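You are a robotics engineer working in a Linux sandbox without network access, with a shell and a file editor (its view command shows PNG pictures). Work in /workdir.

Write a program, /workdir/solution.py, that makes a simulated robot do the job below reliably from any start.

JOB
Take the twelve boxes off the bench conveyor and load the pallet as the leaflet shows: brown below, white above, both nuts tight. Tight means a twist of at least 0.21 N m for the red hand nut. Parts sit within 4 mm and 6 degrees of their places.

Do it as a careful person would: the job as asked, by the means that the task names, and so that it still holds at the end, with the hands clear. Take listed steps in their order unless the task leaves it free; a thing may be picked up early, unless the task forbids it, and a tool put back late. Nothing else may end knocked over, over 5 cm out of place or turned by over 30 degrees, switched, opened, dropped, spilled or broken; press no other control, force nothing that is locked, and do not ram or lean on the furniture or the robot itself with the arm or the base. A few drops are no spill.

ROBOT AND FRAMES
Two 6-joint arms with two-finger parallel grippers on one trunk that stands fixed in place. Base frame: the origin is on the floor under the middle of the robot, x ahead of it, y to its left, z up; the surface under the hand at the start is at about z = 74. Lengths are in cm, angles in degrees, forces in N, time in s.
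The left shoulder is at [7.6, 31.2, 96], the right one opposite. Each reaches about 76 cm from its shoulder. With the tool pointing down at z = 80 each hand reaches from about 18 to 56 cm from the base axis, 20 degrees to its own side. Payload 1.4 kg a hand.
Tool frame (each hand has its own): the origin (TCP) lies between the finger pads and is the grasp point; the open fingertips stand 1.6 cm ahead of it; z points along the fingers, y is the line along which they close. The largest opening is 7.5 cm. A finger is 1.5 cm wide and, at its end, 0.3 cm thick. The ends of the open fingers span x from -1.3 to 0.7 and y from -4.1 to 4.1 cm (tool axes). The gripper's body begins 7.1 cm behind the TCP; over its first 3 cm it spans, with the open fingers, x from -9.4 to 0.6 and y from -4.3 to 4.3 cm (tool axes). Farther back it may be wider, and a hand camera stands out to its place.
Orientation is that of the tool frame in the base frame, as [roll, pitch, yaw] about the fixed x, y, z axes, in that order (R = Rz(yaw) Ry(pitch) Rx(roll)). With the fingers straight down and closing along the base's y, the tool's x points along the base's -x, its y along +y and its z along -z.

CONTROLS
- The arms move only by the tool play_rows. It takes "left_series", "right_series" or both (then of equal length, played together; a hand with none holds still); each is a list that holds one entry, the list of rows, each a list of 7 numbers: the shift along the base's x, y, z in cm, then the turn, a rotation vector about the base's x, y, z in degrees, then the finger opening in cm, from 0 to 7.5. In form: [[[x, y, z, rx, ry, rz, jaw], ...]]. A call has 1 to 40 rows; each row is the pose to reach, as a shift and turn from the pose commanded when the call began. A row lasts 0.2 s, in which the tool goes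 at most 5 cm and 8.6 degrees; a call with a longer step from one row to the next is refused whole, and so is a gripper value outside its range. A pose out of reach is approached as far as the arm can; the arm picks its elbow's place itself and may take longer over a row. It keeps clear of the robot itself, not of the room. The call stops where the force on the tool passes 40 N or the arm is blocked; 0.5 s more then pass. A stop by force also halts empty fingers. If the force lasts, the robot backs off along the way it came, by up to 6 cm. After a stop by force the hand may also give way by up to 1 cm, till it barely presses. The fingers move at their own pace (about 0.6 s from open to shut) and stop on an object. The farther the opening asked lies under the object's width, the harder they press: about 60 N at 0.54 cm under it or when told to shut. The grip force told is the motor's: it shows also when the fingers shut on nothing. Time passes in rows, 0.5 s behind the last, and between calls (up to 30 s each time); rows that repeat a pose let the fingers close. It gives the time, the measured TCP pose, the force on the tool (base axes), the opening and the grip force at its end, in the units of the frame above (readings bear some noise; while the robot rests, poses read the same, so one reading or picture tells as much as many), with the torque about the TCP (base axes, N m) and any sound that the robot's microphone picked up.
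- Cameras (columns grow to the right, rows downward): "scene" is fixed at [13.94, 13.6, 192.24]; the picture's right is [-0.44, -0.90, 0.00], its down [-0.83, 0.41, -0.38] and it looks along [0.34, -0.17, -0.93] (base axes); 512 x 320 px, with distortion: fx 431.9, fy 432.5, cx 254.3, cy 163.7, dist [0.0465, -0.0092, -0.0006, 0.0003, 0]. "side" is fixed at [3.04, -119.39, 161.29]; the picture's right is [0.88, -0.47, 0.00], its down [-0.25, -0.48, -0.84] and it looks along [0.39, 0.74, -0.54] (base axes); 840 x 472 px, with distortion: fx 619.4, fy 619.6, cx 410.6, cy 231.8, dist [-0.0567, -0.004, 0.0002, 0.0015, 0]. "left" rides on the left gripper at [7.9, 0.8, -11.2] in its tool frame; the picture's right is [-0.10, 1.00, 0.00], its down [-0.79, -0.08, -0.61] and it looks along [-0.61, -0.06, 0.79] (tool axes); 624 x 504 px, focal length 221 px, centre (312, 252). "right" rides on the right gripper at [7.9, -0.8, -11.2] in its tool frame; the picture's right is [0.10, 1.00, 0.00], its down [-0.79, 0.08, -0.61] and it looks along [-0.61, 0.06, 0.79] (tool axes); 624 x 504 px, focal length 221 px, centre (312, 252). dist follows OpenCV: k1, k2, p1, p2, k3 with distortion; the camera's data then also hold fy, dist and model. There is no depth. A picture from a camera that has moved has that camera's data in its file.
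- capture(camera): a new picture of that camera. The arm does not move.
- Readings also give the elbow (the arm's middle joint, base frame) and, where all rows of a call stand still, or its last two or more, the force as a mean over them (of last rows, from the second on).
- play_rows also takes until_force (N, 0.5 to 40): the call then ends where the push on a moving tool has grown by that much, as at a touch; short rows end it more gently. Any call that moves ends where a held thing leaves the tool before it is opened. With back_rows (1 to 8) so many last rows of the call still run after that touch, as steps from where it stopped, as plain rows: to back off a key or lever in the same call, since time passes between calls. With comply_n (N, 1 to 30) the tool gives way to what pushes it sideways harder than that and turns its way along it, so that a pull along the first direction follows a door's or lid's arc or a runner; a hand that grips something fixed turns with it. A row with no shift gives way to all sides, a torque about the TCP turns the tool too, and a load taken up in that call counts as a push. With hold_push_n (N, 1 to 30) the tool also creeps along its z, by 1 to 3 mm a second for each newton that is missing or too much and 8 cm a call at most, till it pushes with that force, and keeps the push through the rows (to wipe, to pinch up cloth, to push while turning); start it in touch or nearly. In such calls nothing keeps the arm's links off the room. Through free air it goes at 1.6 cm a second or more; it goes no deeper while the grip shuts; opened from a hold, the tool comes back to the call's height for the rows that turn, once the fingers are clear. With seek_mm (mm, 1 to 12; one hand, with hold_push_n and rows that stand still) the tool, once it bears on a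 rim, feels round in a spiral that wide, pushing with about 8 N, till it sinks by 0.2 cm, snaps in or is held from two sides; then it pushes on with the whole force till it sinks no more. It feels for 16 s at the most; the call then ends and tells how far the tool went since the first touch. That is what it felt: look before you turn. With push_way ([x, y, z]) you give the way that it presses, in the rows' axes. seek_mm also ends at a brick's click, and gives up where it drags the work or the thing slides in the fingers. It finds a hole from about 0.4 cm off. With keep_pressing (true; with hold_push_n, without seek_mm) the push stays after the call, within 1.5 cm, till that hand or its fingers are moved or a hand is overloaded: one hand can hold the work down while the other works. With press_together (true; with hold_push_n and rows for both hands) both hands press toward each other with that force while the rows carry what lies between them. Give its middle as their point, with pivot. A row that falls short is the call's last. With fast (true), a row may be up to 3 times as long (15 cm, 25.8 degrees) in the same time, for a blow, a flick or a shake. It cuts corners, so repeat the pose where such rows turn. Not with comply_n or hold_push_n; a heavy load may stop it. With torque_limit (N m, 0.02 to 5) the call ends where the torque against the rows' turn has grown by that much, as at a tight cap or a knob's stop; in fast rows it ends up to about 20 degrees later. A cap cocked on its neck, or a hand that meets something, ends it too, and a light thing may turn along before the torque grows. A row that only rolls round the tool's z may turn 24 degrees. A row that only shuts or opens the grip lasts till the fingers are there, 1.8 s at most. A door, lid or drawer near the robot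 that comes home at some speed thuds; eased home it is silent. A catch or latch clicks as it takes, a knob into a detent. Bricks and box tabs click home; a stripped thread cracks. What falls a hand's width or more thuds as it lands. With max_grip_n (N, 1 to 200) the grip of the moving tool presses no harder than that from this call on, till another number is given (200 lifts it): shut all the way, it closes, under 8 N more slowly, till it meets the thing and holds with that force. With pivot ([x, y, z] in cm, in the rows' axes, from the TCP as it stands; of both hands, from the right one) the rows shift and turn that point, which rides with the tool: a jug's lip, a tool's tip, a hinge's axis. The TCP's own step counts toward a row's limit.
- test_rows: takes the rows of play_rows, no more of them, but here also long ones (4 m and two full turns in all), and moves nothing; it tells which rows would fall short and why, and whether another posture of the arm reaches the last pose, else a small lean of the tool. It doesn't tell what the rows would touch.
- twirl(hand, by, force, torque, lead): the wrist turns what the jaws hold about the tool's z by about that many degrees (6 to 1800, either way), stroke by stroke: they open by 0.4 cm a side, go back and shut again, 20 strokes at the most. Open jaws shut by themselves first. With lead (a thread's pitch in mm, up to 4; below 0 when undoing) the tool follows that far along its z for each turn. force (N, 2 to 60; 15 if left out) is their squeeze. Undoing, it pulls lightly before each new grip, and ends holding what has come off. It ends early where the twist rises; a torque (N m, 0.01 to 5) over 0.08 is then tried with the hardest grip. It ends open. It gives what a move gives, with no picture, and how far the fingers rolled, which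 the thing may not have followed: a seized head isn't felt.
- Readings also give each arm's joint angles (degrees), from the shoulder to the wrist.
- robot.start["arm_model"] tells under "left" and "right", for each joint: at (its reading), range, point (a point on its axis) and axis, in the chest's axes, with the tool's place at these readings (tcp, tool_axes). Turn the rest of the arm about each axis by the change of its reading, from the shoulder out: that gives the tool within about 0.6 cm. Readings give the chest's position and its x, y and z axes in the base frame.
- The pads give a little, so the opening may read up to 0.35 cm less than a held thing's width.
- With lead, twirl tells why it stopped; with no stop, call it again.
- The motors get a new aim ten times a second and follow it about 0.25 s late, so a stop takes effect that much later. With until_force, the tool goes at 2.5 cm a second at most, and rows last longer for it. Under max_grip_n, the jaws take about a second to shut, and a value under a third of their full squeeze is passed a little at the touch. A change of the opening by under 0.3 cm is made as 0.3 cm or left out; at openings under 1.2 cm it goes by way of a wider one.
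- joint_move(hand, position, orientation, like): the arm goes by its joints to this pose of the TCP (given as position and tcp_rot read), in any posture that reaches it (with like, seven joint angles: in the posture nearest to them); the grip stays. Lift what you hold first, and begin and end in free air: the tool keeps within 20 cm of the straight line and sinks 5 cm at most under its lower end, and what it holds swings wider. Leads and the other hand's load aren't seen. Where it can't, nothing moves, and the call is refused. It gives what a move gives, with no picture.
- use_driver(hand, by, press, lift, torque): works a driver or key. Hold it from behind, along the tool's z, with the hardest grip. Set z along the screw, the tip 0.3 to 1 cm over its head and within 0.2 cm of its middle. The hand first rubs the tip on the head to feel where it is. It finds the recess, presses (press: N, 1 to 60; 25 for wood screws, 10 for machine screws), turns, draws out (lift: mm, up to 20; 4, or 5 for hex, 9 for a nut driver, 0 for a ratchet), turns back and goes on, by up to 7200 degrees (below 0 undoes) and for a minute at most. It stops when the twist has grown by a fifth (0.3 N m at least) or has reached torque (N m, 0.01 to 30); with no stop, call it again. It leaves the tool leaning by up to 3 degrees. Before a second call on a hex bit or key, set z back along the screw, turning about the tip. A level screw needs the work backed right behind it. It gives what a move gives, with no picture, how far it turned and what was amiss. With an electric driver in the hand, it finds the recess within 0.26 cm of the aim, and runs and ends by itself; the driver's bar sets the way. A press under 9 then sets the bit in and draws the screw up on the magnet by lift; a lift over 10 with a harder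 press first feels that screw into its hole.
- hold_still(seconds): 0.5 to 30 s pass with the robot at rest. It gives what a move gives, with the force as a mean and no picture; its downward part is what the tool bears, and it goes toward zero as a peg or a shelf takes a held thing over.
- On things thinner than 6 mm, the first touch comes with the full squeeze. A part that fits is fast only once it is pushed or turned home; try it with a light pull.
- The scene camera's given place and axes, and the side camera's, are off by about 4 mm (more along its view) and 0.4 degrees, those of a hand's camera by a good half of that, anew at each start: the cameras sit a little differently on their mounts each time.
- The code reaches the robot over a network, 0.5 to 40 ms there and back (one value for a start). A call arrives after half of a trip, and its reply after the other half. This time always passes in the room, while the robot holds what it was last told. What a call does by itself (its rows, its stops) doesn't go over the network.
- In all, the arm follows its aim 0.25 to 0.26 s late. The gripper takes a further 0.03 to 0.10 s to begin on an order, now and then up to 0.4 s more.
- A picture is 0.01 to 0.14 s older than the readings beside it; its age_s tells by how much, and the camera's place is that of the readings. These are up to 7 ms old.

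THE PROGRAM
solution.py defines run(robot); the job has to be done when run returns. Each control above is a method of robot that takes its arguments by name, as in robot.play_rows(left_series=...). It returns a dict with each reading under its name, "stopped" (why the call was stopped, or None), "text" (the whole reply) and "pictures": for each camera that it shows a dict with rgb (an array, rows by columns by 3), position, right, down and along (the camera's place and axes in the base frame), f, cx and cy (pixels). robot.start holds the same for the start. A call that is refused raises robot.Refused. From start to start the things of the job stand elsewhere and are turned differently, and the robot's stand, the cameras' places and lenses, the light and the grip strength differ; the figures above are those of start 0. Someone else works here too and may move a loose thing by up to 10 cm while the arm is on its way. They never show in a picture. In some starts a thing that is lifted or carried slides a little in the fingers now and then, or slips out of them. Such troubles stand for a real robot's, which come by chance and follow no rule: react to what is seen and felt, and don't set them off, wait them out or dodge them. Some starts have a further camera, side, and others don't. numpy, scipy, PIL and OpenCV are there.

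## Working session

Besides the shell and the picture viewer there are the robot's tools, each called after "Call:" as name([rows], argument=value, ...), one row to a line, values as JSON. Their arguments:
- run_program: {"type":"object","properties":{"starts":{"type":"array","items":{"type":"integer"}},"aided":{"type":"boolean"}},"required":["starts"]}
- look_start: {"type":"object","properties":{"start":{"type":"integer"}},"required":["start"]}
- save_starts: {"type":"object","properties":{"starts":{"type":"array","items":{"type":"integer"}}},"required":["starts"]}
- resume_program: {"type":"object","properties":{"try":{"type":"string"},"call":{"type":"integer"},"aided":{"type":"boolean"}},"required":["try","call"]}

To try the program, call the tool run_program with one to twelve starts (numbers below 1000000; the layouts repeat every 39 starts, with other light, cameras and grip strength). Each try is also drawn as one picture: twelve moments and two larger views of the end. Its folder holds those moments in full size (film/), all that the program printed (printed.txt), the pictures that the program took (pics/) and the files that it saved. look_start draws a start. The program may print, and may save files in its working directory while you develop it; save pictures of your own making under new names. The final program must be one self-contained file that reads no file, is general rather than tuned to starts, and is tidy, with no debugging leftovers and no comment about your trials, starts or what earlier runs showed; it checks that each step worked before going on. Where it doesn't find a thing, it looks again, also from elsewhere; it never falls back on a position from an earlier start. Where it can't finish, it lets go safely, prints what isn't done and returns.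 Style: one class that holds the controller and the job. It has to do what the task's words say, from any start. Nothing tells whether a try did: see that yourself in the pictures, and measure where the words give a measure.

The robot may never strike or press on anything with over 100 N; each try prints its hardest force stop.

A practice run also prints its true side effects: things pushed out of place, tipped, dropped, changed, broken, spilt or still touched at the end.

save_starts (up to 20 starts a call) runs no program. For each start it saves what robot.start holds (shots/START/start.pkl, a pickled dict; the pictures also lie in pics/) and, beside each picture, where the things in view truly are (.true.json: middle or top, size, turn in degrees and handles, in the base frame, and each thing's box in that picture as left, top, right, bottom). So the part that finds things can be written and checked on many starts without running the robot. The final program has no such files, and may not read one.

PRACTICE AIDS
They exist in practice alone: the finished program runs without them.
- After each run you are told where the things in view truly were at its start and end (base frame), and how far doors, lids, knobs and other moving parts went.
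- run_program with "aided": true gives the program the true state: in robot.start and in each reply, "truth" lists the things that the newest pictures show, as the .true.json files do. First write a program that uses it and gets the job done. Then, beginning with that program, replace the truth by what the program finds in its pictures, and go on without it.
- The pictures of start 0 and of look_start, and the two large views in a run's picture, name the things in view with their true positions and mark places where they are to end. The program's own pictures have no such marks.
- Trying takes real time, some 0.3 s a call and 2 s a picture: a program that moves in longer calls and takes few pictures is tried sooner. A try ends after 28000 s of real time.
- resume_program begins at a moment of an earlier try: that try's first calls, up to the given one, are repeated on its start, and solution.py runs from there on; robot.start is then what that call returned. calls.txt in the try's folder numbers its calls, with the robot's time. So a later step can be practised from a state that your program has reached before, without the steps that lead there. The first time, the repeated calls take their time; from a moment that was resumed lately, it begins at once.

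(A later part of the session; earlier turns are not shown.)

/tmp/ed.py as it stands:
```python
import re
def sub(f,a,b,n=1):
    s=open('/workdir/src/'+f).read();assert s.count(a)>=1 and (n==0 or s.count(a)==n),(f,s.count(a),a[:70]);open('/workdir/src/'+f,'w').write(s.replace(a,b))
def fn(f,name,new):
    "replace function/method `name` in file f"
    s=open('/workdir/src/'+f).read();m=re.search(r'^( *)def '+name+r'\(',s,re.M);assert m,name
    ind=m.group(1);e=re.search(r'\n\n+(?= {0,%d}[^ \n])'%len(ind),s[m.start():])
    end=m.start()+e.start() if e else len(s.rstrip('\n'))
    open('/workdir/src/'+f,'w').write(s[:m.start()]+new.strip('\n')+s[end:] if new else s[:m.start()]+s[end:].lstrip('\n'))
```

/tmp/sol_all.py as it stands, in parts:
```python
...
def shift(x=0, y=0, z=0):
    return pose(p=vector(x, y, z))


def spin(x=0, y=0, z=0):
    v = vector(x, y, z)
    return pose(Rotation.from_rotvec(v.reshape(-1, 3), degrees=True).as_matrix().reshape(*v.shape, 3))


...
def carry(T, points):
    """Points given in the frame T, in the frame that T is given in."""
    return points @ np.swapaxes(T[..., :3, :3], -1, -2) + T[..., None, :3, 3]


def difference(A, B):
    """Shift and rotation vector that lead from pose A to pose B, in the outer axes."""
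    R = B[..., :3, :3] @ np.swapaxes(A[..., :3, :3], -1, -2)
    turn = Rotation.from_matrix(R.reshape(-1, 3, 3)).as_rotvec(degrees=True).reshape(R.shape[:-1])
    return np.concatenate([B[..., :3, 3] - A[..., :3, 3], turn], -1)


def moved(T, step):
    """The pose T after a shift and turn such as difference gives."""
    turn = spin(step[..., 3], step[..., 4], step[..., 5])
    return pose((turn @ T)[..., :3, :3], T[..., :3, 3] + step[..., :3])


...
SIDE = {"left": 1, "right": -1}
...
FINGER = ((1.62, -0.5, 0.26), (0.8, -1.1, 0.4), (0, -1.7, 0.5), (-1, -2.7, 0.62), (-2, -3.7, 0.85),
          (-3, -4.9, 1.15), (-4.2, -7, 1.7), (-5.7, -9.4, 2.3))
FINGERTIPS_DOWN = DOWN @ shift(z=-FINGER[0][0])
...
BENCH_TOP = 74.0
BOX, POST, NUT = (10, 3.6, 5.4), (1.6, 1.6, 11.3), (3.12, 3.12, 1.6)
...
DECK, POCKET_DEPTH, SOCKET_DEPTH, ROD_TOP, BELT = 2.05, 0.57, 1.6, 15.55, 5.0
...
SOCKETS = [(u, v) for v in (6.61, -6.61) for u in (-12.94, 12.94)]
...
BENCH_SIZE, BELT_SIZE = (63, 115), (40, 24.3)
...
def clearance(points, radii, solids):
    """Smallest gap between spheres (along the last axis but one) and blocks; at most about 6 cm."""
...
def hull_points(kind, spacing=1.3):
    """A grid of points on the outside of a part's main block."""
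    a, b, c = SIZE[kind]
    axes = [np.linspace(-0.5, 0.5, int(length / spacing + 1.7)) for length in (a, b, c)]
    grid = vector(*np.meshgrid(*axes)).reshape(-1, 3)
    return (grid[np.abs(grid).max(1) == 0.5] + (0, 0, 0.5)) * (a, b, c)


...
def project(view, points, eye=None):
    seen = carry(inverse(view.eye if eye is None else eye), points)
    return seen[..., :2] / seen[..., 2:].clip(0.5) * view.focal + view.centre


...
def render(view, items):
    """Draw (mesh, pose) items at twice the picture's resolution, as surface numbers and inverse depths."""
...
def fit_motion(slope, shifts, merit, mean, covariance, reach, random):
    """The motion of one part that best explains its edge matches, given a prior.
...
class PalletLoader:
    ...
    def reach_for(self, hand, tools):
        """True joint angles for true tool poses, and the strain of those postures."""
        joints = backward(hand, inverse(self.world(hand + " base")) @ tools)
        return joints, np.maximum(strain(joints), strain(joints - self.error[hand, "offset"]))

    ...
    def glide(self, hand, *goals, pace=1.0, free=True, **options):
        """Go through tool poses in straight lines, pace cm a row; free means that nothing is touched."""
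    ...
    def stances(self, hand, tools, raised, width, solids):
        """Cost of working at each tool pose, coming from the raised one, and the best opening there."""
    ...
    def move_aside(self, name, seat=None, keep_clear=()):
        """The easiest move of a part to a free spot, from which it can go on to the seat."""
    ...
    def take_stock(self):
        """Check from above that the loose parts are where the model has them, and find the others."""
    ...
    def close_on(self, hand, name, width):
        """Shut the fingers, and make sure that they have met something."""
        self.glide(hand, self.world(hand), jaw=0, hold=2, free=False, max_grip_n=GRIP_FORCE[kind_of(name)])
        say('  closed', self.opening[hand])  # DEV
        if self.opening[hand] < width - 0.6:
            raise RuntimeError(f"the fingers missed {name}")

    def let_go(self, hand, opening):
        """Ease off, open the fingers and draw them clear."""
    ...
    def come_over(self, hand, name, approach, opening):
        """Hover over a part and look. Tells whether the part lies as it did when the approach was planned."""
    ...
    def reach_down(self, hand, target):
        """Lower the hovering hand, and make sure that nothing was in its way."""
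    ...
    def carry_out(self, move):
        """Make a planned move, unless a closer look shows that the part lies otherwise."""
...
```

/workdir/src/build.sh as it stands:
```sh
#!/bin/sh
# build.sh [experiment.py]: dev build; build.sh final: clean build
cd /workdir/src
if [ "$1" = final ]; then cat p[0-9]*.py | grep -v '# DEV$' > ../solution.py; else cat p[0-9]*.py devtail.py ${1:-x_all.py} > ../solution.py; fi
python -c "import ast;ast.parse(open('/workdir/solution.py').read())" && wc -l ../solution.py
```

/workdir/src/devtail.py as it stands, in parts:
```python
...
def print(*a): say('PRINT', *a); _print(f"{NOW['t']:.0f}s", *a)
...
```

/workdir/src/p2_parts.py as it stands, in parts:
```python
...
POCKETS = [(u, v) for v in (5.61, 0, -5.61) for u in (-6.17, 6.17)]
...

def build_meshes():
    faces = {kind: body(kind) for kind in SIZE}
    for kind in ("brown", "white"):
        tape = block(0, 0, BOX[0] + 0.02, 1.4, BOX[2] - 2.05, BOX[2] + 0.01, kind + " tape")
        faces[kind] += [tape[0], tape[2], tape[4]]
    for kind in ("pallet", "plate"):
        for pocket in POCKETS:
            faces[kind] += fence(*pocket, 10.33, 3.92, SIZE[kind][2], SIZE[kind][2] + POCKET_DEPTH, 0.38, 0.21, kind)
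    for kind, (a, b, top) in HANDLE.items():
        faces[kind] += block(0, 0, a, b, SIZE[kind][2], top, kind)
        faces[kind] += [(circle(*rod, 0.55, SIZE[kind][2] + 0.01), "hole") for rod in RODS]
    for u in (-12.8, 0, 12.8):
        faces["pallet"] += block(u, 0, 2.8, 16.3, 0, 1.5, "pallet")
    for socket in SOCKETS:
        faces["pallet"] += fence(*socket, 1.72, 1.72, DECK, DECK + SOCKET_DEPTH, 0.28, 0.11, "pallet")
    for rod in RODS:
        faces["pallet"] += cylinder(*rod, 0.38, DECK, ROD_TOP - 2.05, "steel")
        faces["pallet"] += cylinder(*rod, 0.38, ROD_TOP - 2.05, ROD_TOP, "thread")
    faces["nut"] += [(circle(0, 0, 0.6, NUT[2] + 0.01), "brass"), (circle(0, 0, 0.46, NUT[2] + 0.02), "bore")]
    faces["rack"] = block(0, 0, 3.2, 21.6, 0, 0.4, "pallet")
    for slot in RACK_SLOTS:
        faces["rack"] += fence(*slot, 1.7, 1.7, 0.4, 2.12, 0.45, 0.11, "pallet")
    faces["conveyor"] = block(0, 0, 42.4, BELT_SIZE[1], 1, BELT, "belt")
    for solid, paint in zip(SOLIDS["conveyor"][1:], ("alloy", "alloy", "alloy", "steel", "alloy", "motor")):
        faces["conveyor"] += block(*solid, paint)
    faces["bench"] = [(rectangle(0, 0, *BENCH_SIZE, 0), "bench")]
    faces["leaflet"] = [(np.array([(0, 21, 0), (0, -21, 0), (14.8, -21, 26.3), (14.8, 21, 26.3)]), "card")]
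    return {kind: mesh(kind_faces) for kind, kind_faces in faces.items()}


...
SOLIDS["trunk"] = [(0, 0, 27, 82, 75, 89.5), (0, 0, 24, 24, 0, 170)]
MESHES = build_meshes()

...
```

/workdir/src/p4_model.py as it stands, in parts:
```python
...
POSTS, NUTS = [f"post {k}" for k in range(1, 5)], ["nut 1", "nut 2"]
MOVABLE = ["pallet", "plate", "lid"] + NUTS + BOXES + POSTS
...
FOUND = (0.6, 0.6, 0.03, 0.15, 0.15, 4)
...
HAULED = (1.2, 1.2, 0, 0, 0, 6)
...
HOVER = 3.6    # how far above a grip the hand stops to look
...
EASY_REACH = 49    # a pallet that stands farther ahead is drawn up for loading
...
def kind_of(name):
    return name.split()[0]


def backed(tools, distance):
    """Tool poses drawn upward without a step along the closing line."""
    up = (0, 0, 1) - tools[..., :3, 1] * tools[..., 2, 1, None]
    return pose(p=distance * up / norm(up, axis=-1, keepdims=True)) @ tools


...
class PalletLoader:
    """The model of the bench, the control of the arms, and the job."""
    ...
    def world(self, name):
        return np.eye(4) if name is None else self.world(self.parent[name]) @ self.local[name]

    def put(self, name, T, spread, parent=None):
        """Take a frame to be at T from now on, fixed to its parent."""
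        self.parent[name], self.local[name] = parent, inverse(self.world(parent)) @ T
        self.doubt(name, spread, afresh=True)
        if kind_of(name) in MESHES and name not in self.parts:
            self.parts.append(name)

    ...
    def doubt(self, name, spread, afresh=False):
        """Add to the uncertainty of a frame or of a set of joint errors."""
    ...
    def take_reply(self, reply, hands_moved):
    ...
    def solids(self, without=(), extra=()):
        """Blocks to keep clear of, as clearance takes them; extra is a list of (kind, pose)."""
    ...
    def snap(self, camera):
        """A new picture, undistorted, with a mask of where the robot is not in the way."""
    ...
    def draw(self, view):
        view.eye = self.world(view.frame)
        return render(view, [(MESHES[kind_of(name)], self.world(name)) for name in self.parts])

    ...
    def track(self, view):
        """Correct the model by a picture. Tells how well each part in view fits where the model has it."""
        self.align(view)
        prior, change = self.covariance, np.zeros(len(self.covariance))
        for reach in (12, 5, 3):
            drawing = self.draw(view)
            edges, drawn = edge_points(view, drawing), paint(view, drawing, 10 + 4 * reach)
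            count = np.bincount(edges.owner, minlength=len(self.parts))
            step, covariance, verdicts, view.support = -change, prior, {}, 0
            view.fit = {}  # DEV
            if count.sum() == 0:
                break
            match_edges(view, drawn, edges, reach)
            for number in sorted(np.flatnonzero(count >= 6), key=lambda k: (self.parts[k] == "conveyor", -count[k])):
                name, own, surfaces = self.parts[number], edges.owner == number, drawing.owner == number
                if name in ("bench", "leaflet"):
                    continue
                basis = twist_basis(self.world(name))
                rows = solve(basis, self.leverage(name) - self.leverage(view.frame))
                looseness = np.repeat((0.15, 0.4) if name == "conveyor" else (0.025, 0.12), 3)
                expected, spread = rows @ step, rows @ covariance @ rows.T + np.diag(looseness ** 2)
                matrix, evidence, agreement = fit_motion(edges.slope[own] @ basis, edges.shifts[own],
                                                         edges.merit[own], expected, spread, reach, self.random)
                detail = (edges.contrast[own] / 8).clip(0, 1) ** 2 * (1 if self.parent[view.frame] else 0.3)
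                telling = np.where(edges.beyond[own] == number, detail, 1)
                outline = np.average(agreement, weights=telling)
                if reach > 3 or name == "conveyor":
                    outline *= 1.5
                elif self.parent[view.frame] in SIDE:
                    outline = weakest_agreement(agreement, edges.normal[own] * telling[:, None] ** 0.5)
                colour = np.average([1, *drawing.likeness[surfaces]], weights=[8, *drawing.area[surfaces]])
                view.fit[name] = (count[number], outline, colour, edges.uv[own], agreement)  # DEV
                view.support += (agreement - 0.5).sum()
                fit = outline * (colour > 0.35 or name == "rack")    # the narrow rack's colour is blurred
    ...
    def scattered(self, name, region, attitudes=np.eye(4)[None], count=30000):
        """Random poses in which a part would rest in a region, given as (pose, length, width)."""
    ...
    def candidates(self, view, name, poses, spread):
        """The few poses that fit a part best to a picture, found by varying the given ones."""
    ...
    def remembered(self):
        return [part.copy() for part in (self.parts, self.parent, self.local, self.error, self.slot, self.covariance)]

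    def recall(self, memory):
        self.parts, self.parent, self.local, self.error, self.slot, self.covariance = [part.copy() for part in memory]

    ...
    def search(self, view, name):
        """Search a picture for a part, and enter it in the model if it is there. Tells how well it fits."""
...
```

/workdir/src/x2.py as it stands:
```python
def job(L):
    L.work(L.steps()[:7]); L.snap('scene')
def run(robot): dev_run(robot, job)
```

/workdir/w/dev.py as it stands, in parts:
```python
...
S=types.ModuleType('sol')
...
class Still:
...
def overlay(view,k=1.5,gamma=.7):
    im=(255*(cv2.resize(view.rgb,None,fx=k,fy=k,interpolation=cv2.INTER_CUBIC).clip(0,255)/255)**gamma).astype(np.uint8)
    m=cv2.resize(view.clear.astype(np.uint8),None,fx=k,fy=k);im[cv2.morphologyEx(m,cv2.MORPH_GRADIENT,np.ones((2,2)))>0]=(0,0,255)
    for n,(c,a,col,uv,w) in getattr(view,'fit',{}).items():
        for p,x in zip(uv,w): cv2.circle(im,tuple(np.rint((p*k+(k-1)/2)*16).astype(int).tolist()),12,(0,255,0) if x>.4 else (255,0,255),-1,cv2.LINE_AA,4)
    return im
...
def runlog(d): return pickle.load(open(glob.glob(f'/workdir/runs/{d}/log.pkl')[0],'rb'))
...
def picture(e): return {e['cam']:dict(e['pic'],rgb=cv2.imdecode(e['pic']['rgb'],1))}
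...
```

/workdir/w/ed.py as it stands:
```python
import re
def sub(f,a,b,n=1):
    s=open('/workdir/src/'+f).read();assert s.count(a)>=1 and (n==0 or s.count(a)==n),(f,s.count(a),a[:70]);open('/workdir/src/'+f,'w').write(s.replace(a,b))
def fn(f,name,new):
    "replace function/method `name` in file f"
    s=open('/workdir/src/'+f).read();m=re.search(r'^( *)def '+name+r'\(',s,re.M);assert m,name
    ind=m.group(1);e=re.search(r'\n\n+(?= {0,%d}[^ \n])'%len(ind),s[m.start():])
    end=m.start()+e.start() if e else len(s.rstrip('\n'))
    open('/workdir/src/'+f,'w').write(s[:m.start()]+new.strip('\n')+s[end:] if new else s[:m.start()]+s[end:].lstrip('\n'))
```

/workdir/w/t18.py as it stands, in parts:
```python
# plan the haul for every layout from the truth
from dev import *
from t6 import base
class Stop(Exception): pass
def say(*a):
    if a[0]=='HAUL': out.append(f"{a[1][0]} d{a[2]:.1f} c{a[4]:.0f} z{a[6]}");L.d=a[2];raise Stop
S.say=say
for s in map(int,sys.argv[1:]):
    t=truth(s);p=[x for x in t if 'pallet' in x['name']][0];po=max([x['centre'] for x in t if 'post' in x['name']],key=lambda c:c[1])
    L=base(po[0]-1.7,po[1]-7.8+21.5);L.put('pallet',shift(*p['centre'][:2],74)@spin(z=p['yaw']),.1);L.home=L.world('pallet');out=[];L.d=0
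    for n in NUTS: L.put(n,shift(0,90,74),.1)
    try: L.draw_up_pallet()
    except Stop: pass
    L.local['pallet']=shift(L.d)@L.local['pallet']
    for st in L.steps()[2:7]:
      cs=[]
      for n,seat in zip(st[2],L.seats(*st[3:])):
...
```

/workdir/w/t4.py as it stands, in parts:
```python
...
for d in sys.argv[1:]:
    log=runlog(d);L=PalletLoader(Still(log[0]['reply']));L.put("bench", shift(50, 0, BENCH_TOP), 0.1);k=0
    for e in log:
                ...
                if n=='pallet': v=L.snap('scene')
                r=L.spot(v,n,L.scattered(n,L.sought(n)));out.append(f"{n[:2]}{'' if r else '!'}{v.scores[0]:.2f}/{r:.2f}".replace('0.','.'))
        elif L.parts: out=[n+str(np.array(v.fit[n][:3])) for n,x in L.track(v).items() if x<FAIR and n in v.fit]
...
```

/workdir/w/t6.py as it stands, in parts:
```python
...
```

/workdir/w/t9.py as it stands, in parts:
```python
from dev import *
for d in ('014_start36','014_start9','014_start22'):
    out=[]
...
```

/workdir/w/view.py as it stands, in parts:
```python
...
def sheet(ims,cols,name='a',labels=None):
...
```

```bash
cd /workdir/w; cat > ../src/p8_pallet.py <<'E'

    # ---- shifting the pallet

    def haul(self, holds, costs, width, motion):
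        """Slide the pallet. holds are tool poses on it; the fingers pinch a width there, or else push."""
        T, options = self.world("pallet"), []
        for hand in SIDE:
            cost, opening = self.stances(hand, T @ holds, backed(T @ holds, HOVER), width + 0 * costs, self.solids())
            cost += costs + self.reach_for(hand, moved(T, 1.3 * motion) @ holds)[1]
            options.append((cost.min(), hand, holds[cost.argmin()], opening[cost.argmin()]))
        cost, hand, hold, opening = min(options)
        say('HAUL', hand, motion, 'cost', cost, hold[:3, 3], hold[:3, 2], hold[:3, 1], opening)  # DEV
        if np.isinf(cost):
            raise RuntimeError("no arm can get at the pallet")
        if not self.come_over(hand, "pallet", hold, opening if width else 0):
            return
        T = self.world("pallet")
        self.reach_down(hand, T @ hold)
        if width:
            self.close_on(hand, "pallet", width)
        self.doubt("pallet", HAULED)
        for share in np.linspace(0.1, 1.2, 12).clip(0, 1):    # each step makes up for what the joints gave
            before = self.world(hand)
            self.glide(hand, moved(T, share * motion) @ hold, pace=2)
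            self.local["pallet"] = shift(*difference(before, self.world(hand))[:2]) @ self.local["pallet"]
            say('  haul', share, difference(moved(T, share * motion) @ hold, self.world(hand)), 'trim', self.trim[hand], self.opening[hand])  # DEV
        self.trim[hand] = np.zeros(6)
        self.let_go(hand, opening)
        self.take_stock()
        say('  hauled', difference(T, self.world("pallet")))  # DEV

    def draw_up_pallet(self):
        """Draw the empty pallet up by a corner socket, if its far side is hard to reach."""
        holds = np.array([shift(*socket, DECK + 0.7) @ spin(z=yaw) @ spin(x=pitch) @ spin(y=tilt) @ FINGERTIPS_DOWN
                          for socket, yaw, pitch, tilt in product(SOCKETS, (0, 180), range(-36, 37, 4), (-8, 0, 8))])
        motions = np.array([(-x, 0, 0, 0, 0, turn) for x in np.arange(0, 14, 0.5) for turn in (0, -4, 4, -9, 9)])
        for _ in range(6):
            T = self.world("pallet")
            goals = moved(T, motions)
            gaps = clearance(carry(goals, hull_points("pallet")), 0, self.solids(["pallet", "bench"] + NUTS))
            beyond = carry(goals, np.c_[SOCKETS, np.zeros(4)])[..., 0].max(1) - EASY_REACH
            cost = beyond.clip(0) + np.abs(motions) @ np.full(6, 0.15) + 1.2 * motions.any(1)
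            k = np.where(gaps >= min(gaps[0], 1.5), cost, np.inf).argmin()
            if k == 0:
                return
            lane = [("pallet", shift(0, y) @ P) for P in (T, shift(-3) @ goals[k]) for y in (-2, 2)]
            in_the_way = [name for name in NUTS
                          if clearance(self.world(name)[None, :3, 3], NUT[0] / 2, self.solids(self.parts, lane)) < 0.5]
            if in_the_way:
                self.carry_out(self.move_aside(in_the_way[0], keep_clear=lane))
            else:
                self.haul(holds, 40 * (1 + holds[:, 2, 2]), 2.6, motions[k])

    def push_back_pallet(self):
        """Push the loaded pallet back to where it stood, low down in the middle of its front."""
        spots = [(-9, 0, 1.2), (-8.4, -2.4, 3.6), (-8.4, 2.4, 3.6)]    # the runner's end; the boxes above the rack
        holds = np.array([spin(z=side) @ shift(*spot) @ spin(z=yaw) @ spin(y=-lean) @ spin(z=roll) @ FINGERTIPS_DOWN
                          for side, spot, yaw, lean, roll in
                          product((-90, 90), spots, range(-30, 31, 15), range(30, 61, 5), (-90, -70, 70, 90))])
        for _ in range(6):
            T = self.world("pallet")
            way = difference(T, self.home) * (1, 1, 0, 0, 0, 0)
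            if norm(way) < 3 or way[0] < 0.7 * norm(way):
                return
            off_centre = np.cross((holds @ shift(z=FINGER[0][0]))[:, :3, 3] @ T[:3, :3].T, way[:3])[:, 2] / norm(way)
            self.haul(holds, 1.5 * np.abs(off_centre) - 12 * holds[:, 2, 2], 0, way * min(1 + 1 / norm(way), 8 / norm(way)))
        raise RuntimeError("the pallet does not slide back")
E
sed -i 's/^EASY_REACH = 49 .*/EASY_REACH = 56    # a pallet whose sockets lie farther ahead is drawn up for loading/' ../src/p4_model.py
sed -i 's/d{a\[2\]:.1f}/d{a[2][[0,5]]} p{a[5].round(1)}/; s/L.d=0/L.d=np.zeros(6)/; s/shift(L.d)@L.local\[.pallet.\]/moved(L.local["pallet"],L.d)/' t18.py; python t18.py 0 2 3 7 14 21 26 33 8 22 29 24
```

```text
0 50 r d[-9. -9.] p[12.9 -6.7  4.4] c1 z[ 0.    0.07 -1.  ] 13 1 4 13 2 l d[8. 0.] p[-2.8 -9.8  4.4] c12 z[ 0.22  0.84 -0.5 ]
2 50 r d[-9.  0.] p[12.9 -6.7  4.4] c1 z[ 0.    0.07 -1.  ] 10 1 3 14 1 r d[8. 0.] p[ 2.  -9.8  4.4] c13 z[ 0.22  0.84 -0.5 ]
3 52 r d[-4. -9.] p[-12.9   6.7   4.4] c2 z[ 0.   -0.07 -1.  ] 16 2 11 14 4 r d[5. 0.] p[2.4 9.8 4.4] c10 z[ 0.   -0.87 -0.5 ]
7 51 r d[-7.5  9. ] p[12.9 -6.7  4.4] c1 z[ 0.    0.07 -1.  ] 10 1 3 15 1 r d[ 8. -0.] p[ 2.4 -9.8  4.4] c12 z[ 0.    0.87 -0.5 ]
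14 51 r d[-6.  0.] p[12.9 -6.7  4.4] c1 z[ 0.    0.07 -1.  ] 8 1 5 13 2 r d[7. 0.] p[ 2.4 -9.8  4.4] c13 z[ 0.    0.87 -0.5 ]
21 50 r d[-2.5  0. ] p[-12.9   6.7   4.4] c1 z[ 0.   -0.07 -1.  ] 9 1 3 14 1
26 51 r d[-10.5   0. ] p[12.9 -6.7  4.4] c1 z[ 0.    0.07 -1.  ] 4 2 4 13 2 l d[8. 0.] p[-2.8 -9.8  4.4] c13 z[ 0.22  0.84 -0.5 ]
33 48 r d[-8.5  0. ] p[12.9 -6.7  4.4] c2 z[ 0.    0.07 -1.  ] 2 1 2 5 1 r d[8. 0.] p[-2.8 -9.8  4.4] c13 z[ 0.22  0.84 -0.5 ]
8 46 l d[-4.  0.] p[-12.9  -6.7   4.4] c1 z[ 0.    0.07 -1.  ] 2 1 2 9 1 r d[5. 0.] p[-2.4 -9.7  4.5] c11 z[ 0.    0.82 -0.57]
22 48 r d[-2.  0.] p[12.9 -6.7  4.4] c1 z[ 0.    0.07 -1.  ] 3 1 3 13 1
29 49 r d[-2.5  0. ] p[12.9 -6.7  4.4] c1 z[ 0.    0.07 -1.  ] 5 1 3 6 1
24 47 r d[-3.5  0. ] p[12.9 -6.7  4.4] c1 z[ 0.    0.07 -1.  ] 3 1 3 13 1 r d[4.5 0. ] p[ 2.4 -9.8  4.4] c10 z[ 0.    0.87 -0.5 ]
```

```bash
cd /workdir/src; sed -i 's/L.steps()\[:7\]/L.steps()/' x2.py; ./build.sh x2.py; cd ../w; timeout 100 python mock.py 0 2>&1 | tail -5 | cut -c1-300
```

```text
1695 ../solution.py
41s Trouble: not found: rack
41s AttributeError("'Mock' object has no attribute 'hold_still'") [('work', 1651), ('persist', 1630), ('stand_clear', 1496), ('call', 1675)]
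wall 22 cpu 33
0 41.400000000000006 15
```

```bash
cd /workdir/w; sed -i 's/L.spot(v,n,L.scattered(n,L.sought(n)))/L.search(v,n)/; s/shift(50, 0, BENCH_TOP)/shift(54,-18,BENCH_TOP)/' t4.py; python t4.py 010_start14 | cut -c1-250
```

```text
010_start14 scene ra.59/.73 pa.94/.53 pl!.96/.00 li.99/.65 nu.56/.41 nu.56/.50 br.92/.72 br.91/.74 br.91/.66 br.90/.63 br.91/.59 br.91/.54 wh.96/.71 wh.95/.70 wh.93/.64 wh.94/.67 wh.93/.70 wh.89/.73 7.3
010_start14 right pallet[752.     0.13   0.78] lid[63.    0.05  0.99] nut 1[40.    0.03  0.18] nut 2[40.    0.04  0.23] 0.6
010_start14 right  0.6
010_start14 left  0.6
010_start14 left  0.2
```

```bash
cd /workdir/w; cat > t19.py <<'E'
from dev import *
S.say=lambda *a:0
ims=[]
for d in ['010_start14','010_start42','014_start9']:
    log=runlog(d);L=PalletLoader(Still(log[0]['reply']));L.put("bench", shift(54,-18, BENCH_TOP), 0.1)
    for e in log:
        if e['kind']=='move': L.take_reply(e['reply'],SIDE);continue
        L.robot.pics=picture(e);v=L.snap('scene');L.search(v,'rack');v=L.snap('scene');L.search(v,'pallet');m=L.remembered()
        for k in range(3):
            c=L.candidates(v,'plate',L.scattered('plate',(L.world('bench'),*BENCH_SIZE)),FOUND);L.put('plate',c[0],FOUND);r=L.track(v)
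            print(d,r['plate'],v.fit['plate'][:3],difference(c[0],L.world('plate')));p=(project(v,c[0][None,:3,3])[0]*4).astype(int)
            ims.append(np.pad(overlay(v,4),((250,250),(250,250),(0,0)))[p[1]:p[1]+500,p[0]:p[0]+500]);L.recall(m)
        break
sheet(ims[::3],3)
E
python t19.py
```

```text
010_start14 0.1852573 (np.int64(189), np.float32(0.1852573), np.float64(0.9824456048889734)) [0. 0. 0. 0. 0. 0.]
010_start14 0.16078542 (np.int64(189), np.float32(0.16078542), np.float64(0.985085338191148)) [0. 0. 0. 0. 0. 0.]
010_start14 0.53931844 (np.int64(208), np.float32(0.53931844), np.float64(0.9857832469470059)) [ 0.01  0.12  0.   -0.    0.    0.96]
010_start42 0.4398395 (np.int64(259), np.float32(0.4398395), np.float64(0.9824753755156381)) [-0.17 -0.01  0.   -0.   -0.    1.19]
010_start42 0.42792702 (np.int64(266), np.float32(0.42792702), np.float64(0.9829492074606763)) [-0.16 -0.05 -0.   -0.   -0.    0.91]
010_start42 0.3537843 (np.int64(268), np.float32(0.3537843), np.float64(0.9732616187854035)) [ 0.08 -0.07 -0.    0.   -0.01  1.99]
014_start9 0.50963235 (np.int64(376), np.float32(0.50963235), np.float64(0.9840178110683794)) [-0.09 -0.03 -0.    0.    0.01 -0.62]
014_start9 0.50189924 (np.int64(377), np.float32(0.50189924), np.float64(0.9844156908235635)) [-0.14 -0.04 -0.    0.    0.   -0.14]
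014_start9 0.5090165 (np.int64(379), np.float32(0.5090165), np.float64(0.9837848925171493)) [-0.19  0.21 -0.   -0.02 -0.01  0.49]
```

View /workdir/w/a.png

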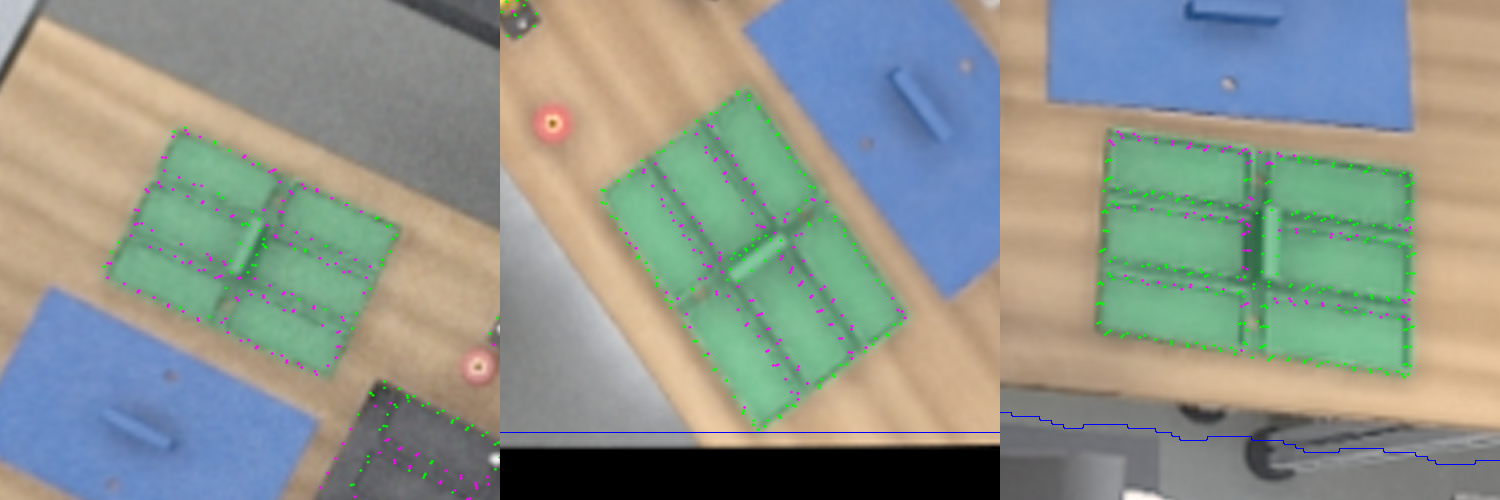

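```bash
cd /workdir/w; python - <<'E'
from ed import *
sub('p4_model.py','''                matrix, evidence, agreement = fit_motion(edges.slope[own] @ basis, edges.shifts[own],
                                                         edges.merit[own], expected, spread, reach, self.random)
                detail = (edges.contrast[own] / 8).clip(0, 1) ** 2 * (1 if self.parent[view.frame] else 0.3)
                telling = np.where(edges.beyond[own] == number, detail, 1)
''','''                matrix, evidence, agreement = fit_motion(edges.slope[own] @ basis, edges.shifts[own],
                                                         edges.merit[own], expected, spread, reach, self.random)
                telling = np.where(edges.beyond[own] == number, (edges.contrast[own] / 8).clip(0, 1) ** 2, 1)
''')
sub('p4_model.py','''            count = np.bincount(edges.owner, minlength=len(self.parts))
''','''            # From afar the walls of the pockets blur into one another.
            fine = np.isin(self.parts, ("plate", "pallet"))[edges.owner] & (edges.beyond == edges.owner)
            usable = ~fine | (self.parent[view.frame] in SIDE)
            count = np.bincount(edges.owner[usable], minlength=len(self.parts))
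''')
sub('p4_model.py','self.parts[number], edges.owner == number, drawing.owner == number','self.parts[number], usable & (edges.owner == number), drawing.owner == number')
E
python t19.py | cut -c1-30,100-; cat > t20.py <<'E'
# first views: failure rate of the wide alignment
from dev import *
S.say=lambda *a:0
for d in sys.argv[1:]:
    log=runlog(d);L=PalletLoader(Still(log[0]['reply']));L.put("bench", shift(54,-18, BENCH_TOP), 0.1);k=0
    for e in log:
        if e['kind']=='move': last=e['reply'];continue
        k+=1
        if k>6: break
        L.take_reply(last,[]);L.robot.pics=picture(e);v=L.snap(e['cam'])
        if e['cam']=='scene':
            if 'rack' in L.parts: continue
            L.search(v,'rack');v=L.snap('scene');print(d,[round(float(L.search(v,n)),2) for n in MOVABLE[:17]][:5],end=' ');m=L.remembered();continue
        out=[]
        for j in range(5):
            L.recall(m);L.take_reply(last,SIDE);r=L.track(v);out.append(int(v.support))
        L.recall(m);print(e['cam'][0],out,end=' ')
    print()
E
python t20.py 010_start14 010_start34 010_start20 010_start42 010_start36 014_start9 014_start5
```

```text
010_start14 0.24027611 (np.int0. 0. 0. 0. 0.]
010_start14 0.15324353 (np.int0. 0. 0. 0. 0.]
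010_start14 0.27803075 (np.int. 0. 0. 0. 0.]
010_start42 0.6461719 (np.int6-0.06 -0.    0.01  0.    0.79]
010_start42 0.6498057 (np.int6-0.05 -0.    0.01  0.    0.55]
010_start42 0.6540576 (np.int6-0.05 -0.    0.01  0.    0.88]
014_start9 0.5289343 (np.int640.05 -0.    0.01 -0.    0.05]
014_start9 0.53613216 (np.int6  0.01 -0.    0.01 -0.    0.06]
014_start9 0.5256324 (np.int640.23 -0.    0.01 -0.    0.29]
010_start14 [0.71, 0.0, 0.76, 0.46, 0.45] Traceback (most recent call last):
  File "/workdir/w/t20.py", line 16, in <module>
    L.recall(m);L.take_reply(last,SIDE);r=L.track(v);out.append(int(v.support))
                                          ~~~~~~~^^^
  File "/tmp/sol_all.py", line 828, in track
    self.align(view)
    ~~~~~~~~~~^^^^^^
  File "/tmp/sol_all.py", line 813, in align
    basis = twist_basis(self.world(view.frame))
                        ~~~~~~~~~~^^^^^^^^^^^^
  File "/tmp/sol_all.py", line 660, in world
    return np.eye(4) if name is None else self.world(self.parent[name]) @ self.local[name]
                                                     ~~~~~~~~~~~^^^^^^
KeyError: 'right camera'
```

```bash
cd /workdir/w; python - <<'E'
from ed import *
sub('p4_model.py','''            # From afar the walls of the pockets blur into one another.
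            fine = np.isin(self.parts, ("plate", "pallet"))[edges.owner] & (edges.beyond == edges.owner)
            usable = ~fine | (self.parent[view.frame] in SIDE)
            count = np.bincount(edges.owner[usable], minlength=len(self.parts))
''','''            count = np.bincount(edges.owner, minlength=len(self.parts))
''')
sub('p4_model.py','self.parts[number], usable & (edges.owner == number), drawing.owner == number','self.parts[number], edges.owner == number, drawing.owner == number')
sub('p4_model.py','''        return render(view, [(MESHES[kind_of(name)], self.world(name)) for name in self.parts])''','''        meshes = MESHES if self.parent[view.frame] in SIDE else FAR_MESHES
        return render(view, [(meshes[kind_of(name)], self.world(name)) for name in self.parts])''')
sub('p2_parts.py','def build_meshes():','def build_meshes(pockets):')
sub('p2_parts.py','        for pocket in POCKETS:','        for pocket in pockets:')
sub('p2_parts.py','MESHES = build_meshes()','MESHES, FAR_MESHES = build_meshes(POCKETS), build_meshes([])    # from afar the pockets do not show')
E
sed -i 's/L.recall(m);L.take_reply(last,SIDE);r=/L.recall(m);L.take_reply(last,SIDE);v=L.snap(e["cam"]);r=/' t20.py; python t20.py 010_start14 010_start34 010_start20 010_start42 010_start36 014_start9 014_start5
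```

```text
010_start14 [0.67, 0.62, 0.75, 0.45, 0.48] r [72, 62, 63, 60, 74] r [155, 166, 154, 156, 145] l [117, 136, 130, 138, 135] l [119, 62, 121, 118, 101] 
010_start34 [0.68, 0.65, 0.65, 0.52, 0.45] r [279, 282, 278, 278, 280] r [44, 57, 42, 40, 46] l [265, 263, 260, 262, 266] l [221, 209, 216, 214, 214] 
010_start20 [0.71, 0.0, 0.75, 0.78, 0.0] r [70, 70, 70, 72, 68] r [21, 21, 20, 20, 20] l [-111, -194, -188, -105, -209] l [260, 261, 244, -15, 257] 
010_start42 [0.64, 0.66, 0.73, 0.78, 0.53] r [297, 299, 299, 299, 300] r [66, 60, 66, 54, 164] l [208, 209, 210, 206, 210] l [337, 340, 340, 344, 340] 
010_start36 [0.65, 0.71, 0.73, 0.73, 0.65] r [235, 242, 237, 248, 277] r [369, 261, 366, 366, 363] l [-189, 50, 49, 52, 51] 
014_start9 [0.69, 0.56, 0.75, 0.79, 0.77] l [558, 557, 558, 558, 560] l [199, 199, 198, 198, 200] r [602, 601, 593, 600, 554] r [368, 359, 358, 366, 365] r [233, 229, 228, 233, 233] 
014_start5 [0.67, 0.64, 0.75, 0.79, 0.79] l [317, 307, 312, 318, 323] l [114, 128, 131, 116, 133] r [620, 617, 619, 611, 619] r [385, 374, 373, 401, 360] r [147, 137, 145, 143, 148] 
```

```bash
cd /workdir/src; ./build.sh x2.py
```

```text
1695 ../solution.py
```

Call:
run_program(starts=[39,42,65,72,59], aided=true)

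```text
start 39: the program ran to its end; ended at 753 s after 422 calls; force stops 0; side effects: none; picture: runs/015_start39/film.png
truly, at the start (base frame, cm): transit pallet middle [58.9, -7.2, 81.8], turned -77.0 degrees; brown coupon box middle [38.3, 27.6, 81.7], turned -92.0 degrees; white coupon box middle [43.7, 28.0, 81.7], turned -89.0 degrees; white coupon box middle [50.1, 28.1, 81.7], turned -89.0 degrees; brown coupon box middle [56.5, 28.2, 81.7], turned -91.0 degrees; white coupon box middle [63.0, 28.6, 81.7], turned -90.0 degrees; brown coupon box middle [69.1, 28.9, 81.7], turned -90.0 degrees; white coupon box middle [38.5, 15.7, 81.7], turned 88.0 degrees; brown coupon box middle [43.7, 16.2, 81.7], turned -89.0 degrees; brown coupon box middle [50.0, 15.7, 81.7], turned -90.0 degrees; white coupon box middle [56.5, 15.9, 81.7], turned -90.0 degrees; brown coupon box middle [62.8, 16.7, 81.7], turned -92.0 degrees; white coupon box middle [69.3, 16.2, 81.7], turned -91.0 degrees; layer plate middle [41.2, -44.4, 75.8], turned -93.0 degrees; corner post middle [39.0, 2.3, 80.2], turned -90.0 degrees; corner post middle [39.0, -2.9, 80.2], turned -90.0 degrees
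truly, at the end (base frame, cm): transit pallet middle [49.8, -7.6, 81.8], turned -87.0 degrees; brown coupon box middle [50.2, -13.9, 78.9], turned -87.0 degrees; white coupon box middle [50.3, -13.8, 84.7], turned -88.0 degrees; white coupon box middle [46.2, 28.3, 81.7], turned -90.0 degrees; brown coupon box middle [49.7, -1.3, 78.9], turned 93.0 degrees; white coupon box middle [55.3, -1.3, 84.7], turned 93.0 degrees; brown coupon box middle [44.5, -14.0, 78.9], turned -86.0 degrees; white coupon box middle [49.8, -1.5, 84.7], turned 92.0 degrees; brown coupon box middle [55.9, -13.6, 78.9], turned -87.0 degrees; brown coupon box middle [55.1, -1.2, 78.9], turned -88.0 degrees; white coupon box middle [55.9, -13.6, 84.7], turned 92.0 degrees; brown coupon box middle [44.1, -1.7, 78.9], turned -87.0 degrees; white coupon box middle [69.3, 16.2, 81.7], turned -91.0 degrees; layer plate middle [49.9, -7.6, 83.4], turned -88.0 degrees; corner post middle [39.0, 2.3, 80.2], turned -90.0 degrees; corner post middle [39.0, -2.9, 80.2], turned -90.0 degrees
265s Trouble: brown box 3 is not where it was
538s Trouble: white box 6 is not where it was
565s Trouble: white box 6 is not where it was
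592s Trouble: white box 6 is not where it was
621s Trouble: white box 6 is not where it was
653s Trouble: white box 6 is not where it was
680s Trouble: white box 6 is not where it was
706s Trouble: white box 6 is not where it was
734s Trouble: white box 6 is not where it was
734s Not done: load the white boxes; set the corner posts; lay the lid on; put the pallet back; clear the hands
wall 959 cpu 124

start 42: the program ran to its end; ended at 790 s after 436 calls; force stops 0; side effects: none; picture: runs/015_start42/film.png
truly, at the start (base frame, cm): transit pallet middle [56.0, -7.8, 81.8], turned 112.0 degrees; brown coupon box middle [37.3, 27.9, 81.7], turned -90.0 degrees; white coupon box middle [43.7, 28.0, 81.7], turned -89.0 degrees; white coupon box middle [50.1, 28.1, 81.7], turned -89.0 degrees; brown coupon box middle [56.5, 28.2, 81.7], turned -91.0 degrees; white coupon box middle [61.8, 28.8, 81.7], turned -88.0 degrees; brown coupon box middle [69.9, 28.2, 81.7], turned -84.0 degrees; white coupon box middle [37.4, 15.6, 81.7], turned -91.0 degrees; brown coupon box middle [43.7, 16.2, 81.7], turned -89.0 degrees; brown coupon box middle [49.2, 16.6, 81.7], turned -89.0 degrees; white coupon box middle [57.6, 15.9, 81.7], turned -91.0 degrees; brown coupon box middle [62.9, 16.2, 81.7], turned -90.0 degrees; white coupon box middle [69.3, 16.3, 81.7], turned -95.0 degrees; layer plate middle [43.4, -42.9, 75.8], turned -92.0 degrees; corner post middle [39.0, 2.3, 80.2], turned -90.0 degrees; corner post middle [39.0, -2.9, 80.2], turned -90.0 degrees
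truly, at the end (base frame, cm): transit pallet middle [50.1, -8.8, 81.8], turned 92.0 degrees; brown coupon box middle [49.7, -2.6, 78.9], turned -88.0 degrees; white coupon box middle [49.9, -2.5, 84.7], turned -88.0 degrees; white coupon box middle [44.6, 28.2, 81.7], turned -91.0 degrees; brown coupon box middle [50.4, -14.9, 78.9], turned -88.0 degrees; white coupon box middle [56.0, -14.8, 84.7], turned -88.0 degrees; brown coupon box middle [44.9, -15.3, 78.9], turned -88.0 degrees; white coupon box middle [50.4, -14.8, 84.7], turned -87.0 degrees; brown coupon box middle [56.0, -14.9, 78.9], turned -88.0 degrees; brown coupon box middle [55.4, -2.4, 78.9], turned -88.0 degrees; white coupon box middle [55.5, -2.4, 84.7], turned 93.0 degrees; brown coupon box middle [44.4, -3.0, 78.9], turned -87.0 degrees; white coupon box middle [69.3, 16.3, 81.7], turned -95.0 degrees; layer plate middle [50.1, -8.8, 83.4], turned -88.0 degrees; corner post middle [39.0, 2.3, 80.2], turned -90.0 degrees; corner post middle [39.0, -2.9, 80.2], turned -90.0 degrees
298s Trouble: white box 1 has slipped out
504s Trouble: the left arm was stopped: stopped in row 5 (left hand): the held thing left the tool; the commanded pose is now the measured one
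592s Trouble: white box 6 is not where it was
621s Trouble: white box 6 is not where it was
652s Trouble: white box 6 is not where it was
682s Trouble: white box 6 is not where it was
712s Trouble: white box 6 is not where it was
742s Trouble: white box 6 is not where it was
772s Trouble: white box 6 is not where it was
772s Not done: load the white boxes; set the corner posts; lay the lid on; put the pallet back; clear the hands
wall 952 cpu 112

start 65: the program ran to its end; ended at 1062 s after 490 calls; force stops 0; side effects: none; picture: runs/015_start65/film.png
truly, at the start (base frame, cm): transit pallet middle [61.5, -5.9, 81.8], turned -89.0 degrees; brown coupon box middle [38.0, 33.0, 81.7], turned -86.0 degrees; white coupon box middle [43.7, 33.0, 81.7], turned -89.0 degrees; white coupon box middle [50.1, 33.1, 81.7], turned -89.0 degrees; brown coupon box middle [56.5, 33.2, 81.7], turned -91.0 degrees; white coupon box middle [62.9, 33.1, 81.7], turned -89.0 degrees; brown coupon box middle [69.4, 33.1, 81.7], turned -89.0 degrees; white coupon box middle [37.3, 21.1, 81.7], turned -89.0 degrees; brown coupon box middle [44.1, 21.1, 81.7], turned -84.0 degrees; brown coupon box middle [50.0, 20.4, 81.7], turned -89.0 degrees; white coupon box middle [56.4, 21.1, 81.7], turned -102.0 degrees; brown coupon box middle [63.6, 21.0, 81.7], turned -88.0 degrees; white coupon box middle [69.3, 21.2, 81.7], turned -91.0 degrees; layer plate middle [41.6, -42.9, 75.8], turned -97.0 degrees; corner post middle [39.0, 7.3, 80.2], turned -90.0 degrees; corner post middle [39.0, 2.1, 80.2], turned -90.0 degrees
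truly, at the end (base frame, cm): transit pallet middle [51.8, -6.5, 81.8], turned -91.0 degrees; brown coupon box middle [57.4, -0.5, 78.9], turned -91.0 degrees; white coupon box middle [57.4, -0.4, 84.7], turned -91.0 degrees; white coupon box middle [51.5, -12.4, 84.7], turned 89.0 degrees; brown coupon box middle [51.8, -12.6, 78.9], turned -91.0 degrees; white coupon box middle [52.0, -0.2, 84.7], turned 89.0 degrees; brown coupon box middle [46.2, -12.5, 78.9], turned 89.0 degrees; white coupon box middle [57.3, -12.8, 84.7], turned -91.0 degrees; brown coupon box middle [57.4, -12.7, 78.9], turned -91.0 degrees; brown coupon box middle [51.9, -0.3, 78.9], turned -92.0 degrees; white coupon box middle [47.6, 20.6, 81.7], turned -91.0 degrees; brown coupon box middle [46.4, -0.2, 78.9], turned 89.0 degrees; white coupon box middle [69.3, 21.2, 81.7], turned -91.0 degrees; layer plate middle [51.7, -6.4, 83.4], turned -91.0 degrees; corner post middle [39.0, 7.3, 80.2], turned -90.0 degrees; corner post middle [39.0, 2.1, 80.2], turned -90.0 degrees
262s Trouble: brown box 3 is not where it was
352s Trouble: brown box 5 is not where it was
419s Trouble: pallet is not where it was
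642s Trouble: plate is not where it was
724s Trouble: the right camera cannot be brought there
781s Trouble: the right camera cannot be brought there
830s Trouble: the right camera cannot be brought there
880s Trouble: the right camera cannot be brought there
937s Trouble: the right camera cannot be brought there
996s Trouble: the right camera cannot be brought there
1051s Trouble: the right camera cannot be brought there
1051s Not done: load the white boxes; set the corner posts; lay the lid on; put the pallet back; clear the hands
wall 1448 cpu 377

start 72: the program ran to its end; ended at 338 s after 216 calls; force stops 0; side effects: none; picture: runs/015_start72/film.png
truly, at the start (base frame, cm): transit pallet middle [56.2, -25.0, 81.8], turned -84.0 degrees; brown coupon box middle [32.3, 12.9, 81.7], turned -90.0 degrees; white coupon box middle [40.0, 13.0, 81.7], turned -89.0 degrees; white coupon box middle [45.1, 13.1, 81.7], turned -89.0 degrees; brown coupon box middle [50.8, 12.9, 81.7], turned -96.0 degrees; white coupon box middle [56.5, 13.4, 81.7], turned -90.0 degrees; brown coupon box middle [64.3, 12.8, 81.7], turned -91.0 degrees; white coupon box middle [32.3, 1.0, 81.7], turned -89.0 degrees; brown coupon box middle [39.1, 0.1, 81.7], turned -89.0 degrees; brown coupon box middle [45.6, 0.8, 81.7], turned -96.0 degrees; white coupon box middle [51.5, 0.9, 81.7], turned -90.0 degrees; brown coupon box middle [58.8, 1.4, 81.7], turned -88.0 degrees; white coupon box middle [64.3, 1.2, 81.7], turned -91.0 degrees; layer plate middle [38.0, -56.5, 75.8], turned -90.0 degrees; corner post middle [34.0, -12.7, 80.2], turned -90.0 degrees; corner post middle [34.0, -17.9, 80.2], turned -90.0 degrees
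truly, at the end (base frame, cm): transit pallet middle [47.8, -25.0, 81.8], turned -85.0 degrees; brown coupon box middle [33.6, 11.5, 83.3], turned -68.0 degrees; white coupon box middle [40.0, 13.0, 81.7], turned -89.0 degrees; white coupon box middle [45.1, 13.1, 81.7], turned -89.0 degrees; brown coupon box middle [48.4, -31.0, 78.9], turned -85.0 degrees; white coupon box middle [56.5, 13.4, 81.7], turned -90.0 degrees; brown coupon box middle [41.9, -19.5, 78.9], turned -85.0 degrees; white coupon box middle [32.3, 1.0, 81.7], turned -89.0 degrees; brown coupon box middle [53.0, -18.4, 78.9], turned -85.0 degrees; brown coupon box middle [54.0, -30.8, 78.9], turned -85.0 degrees; white coupon box middle [51.5, 0.9, 81.7], turned -90.0 degrees; brown coupon box middle [47.3, -19.0, 78.9], turned -85.0 degrees; white coupon box middle [64.3, 1.2, 81.7], turned -91.0 degrees; layer plate middle [38.0, -56.5, 75.8], turned -90.0 degrees; corner post middle [34.0, -12.7, 80.2], turned -90.0 degrees; corner post middle [34.0, -17.9, 80.2], turned -90.0 degrees
164s Trouble: the right arm was stopped: stopped in row 7 (right hand): the held thing left the tool; the commanded pose is now the measured one
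315s Trouble: no arm can bring brown box 4 to its place
325s Trouble: no arm can bring brown box 4 to its place
327s Trouble: no arm can bring brown box 4 to its place
329s Trouble: no arm can bring brown box 4 to its place
332s Trouble: no arm can bring brown box 4 to its place
334s Trouble: no arm can bring brown box 4 to its place
336s Trouble: no arm can bring brown box 4 to its place
336s Not done: load the brown boxes; lay the plate on; load the white boxes; set the corner posts; lay the lid on; put the pallet back; clear the hands
wall 483 cpu 48

start 59: the program ran to its end; ended at 562 s after 284 calls; force stops 0; side effects: none; picture: runs/015_start59/film.png
truly, at the start (base frame, cm): transit pallet middle [44.7, -8.3, 81.8], turned -93.0 degrees; brown coupon box middle [22.3, 27.9, 81.7], turned -90.0 degrees; white coupon box middle [28.7, 28.0, 81.7], turned -89.0 degrees; white coupon box middle [35.0, 28.1, 81.7], turned -78.0 degrees; brown coupon box middle [41.5, 28.2, 81.7], turned -91.0 degrees; white coupon box middle [47.9, 28.1, 81.7], turned -89.0 degrees; brown coupon box middle [55.3, 28.5, 81.7], turned -94.0 degrees; white coupon box middle [22.3, 16.0, 81.7], turned -89.0 degrees; brown coupon box middle [29.0, 15.5, 81.7], turned -95.0 degrees; brown coupon box middle [35.1, 16.2, 81.7], turned -91.0 degrees; white coupon box middle [41.9, 15.5, 81.7], turned -93.0 degrees; brown coupon box middle [47.9, 16.2, 81.7], turned -90.0 degrees; white coupon box middle [53.4, 16.5, 81.7], turned -91.0 degrees; layer plate middle [25.5, -41.3, 75.8], turned 92.0 degrees; corner post middle [24.0, 2.3, 80.2], turned -90.0 degrees; corner post middle [24.0, -2.9, 80.2], turned -90.0 degrees
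truly, at the end (base frame, cm): transit pallet middle [44.7, -8.3, 81.8], turned -93.0 degrees; brown coupon box middle [44.5, -14.5, 78.9], turned -93.0 degrees; white coupon box middle [28.0, 27.9, 81.7], turned 90.0 degrees; white coupon box middle [50.0, -14.8, 84.7], turned -93.0 degrees; brown coupon box middle [50.5, -2.4, 78.9], turned -93.0 degrees; white coupon box middle [45.2, -2.2, 84.7], turned -94.0 degrees; brown coupon box middle [39.3, -1.8, 78.9], turned 87.0 degrees; white coupon box middle [22.3, 16.0, 81.7], turned -89.0 degrees; brown coupon box middle [45.1, -2.0, 78.9], turned -93.0 degrees; brown coupon box middle [50.1, -14.8, 78.9], turned -93.0 degrees; white coupon box middle [50.8, -2.5, 84.7], turned -93.0 degrees; brown coupon box middle [38.9, -14.2, 78.9], turned -93.0 degrees; white coupon box middle [44.5, 16.0, 81.7], turned -90.0 degrees; layer plate middle [44.8, -8.3, 83.4], turned 87.0 degrees; corner post middle [24.0, 2.3, 80.2], turned -90.0 degrees; corner post middle [24.0, -2.9, 80.2], turned -90.0 degrees
312s Trouble: white box 2 is not where it was
379s Trouble: plate is not where it was
406s Trouble: the right camera cannot be brought there
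418s Trouble: white box 5 is not where it was
431s Trouble: the right camera cannot be brought there
454s Trouble: white box 5 is not where it was
496s Trouble: white box 5 is not where it was
539s Trouble: white box 5 is not where it was
539s Not done: load the white boxes; set the corner posts; lay the lid on; put the pallet back; clear the hands
wall 796 cpu 119
```

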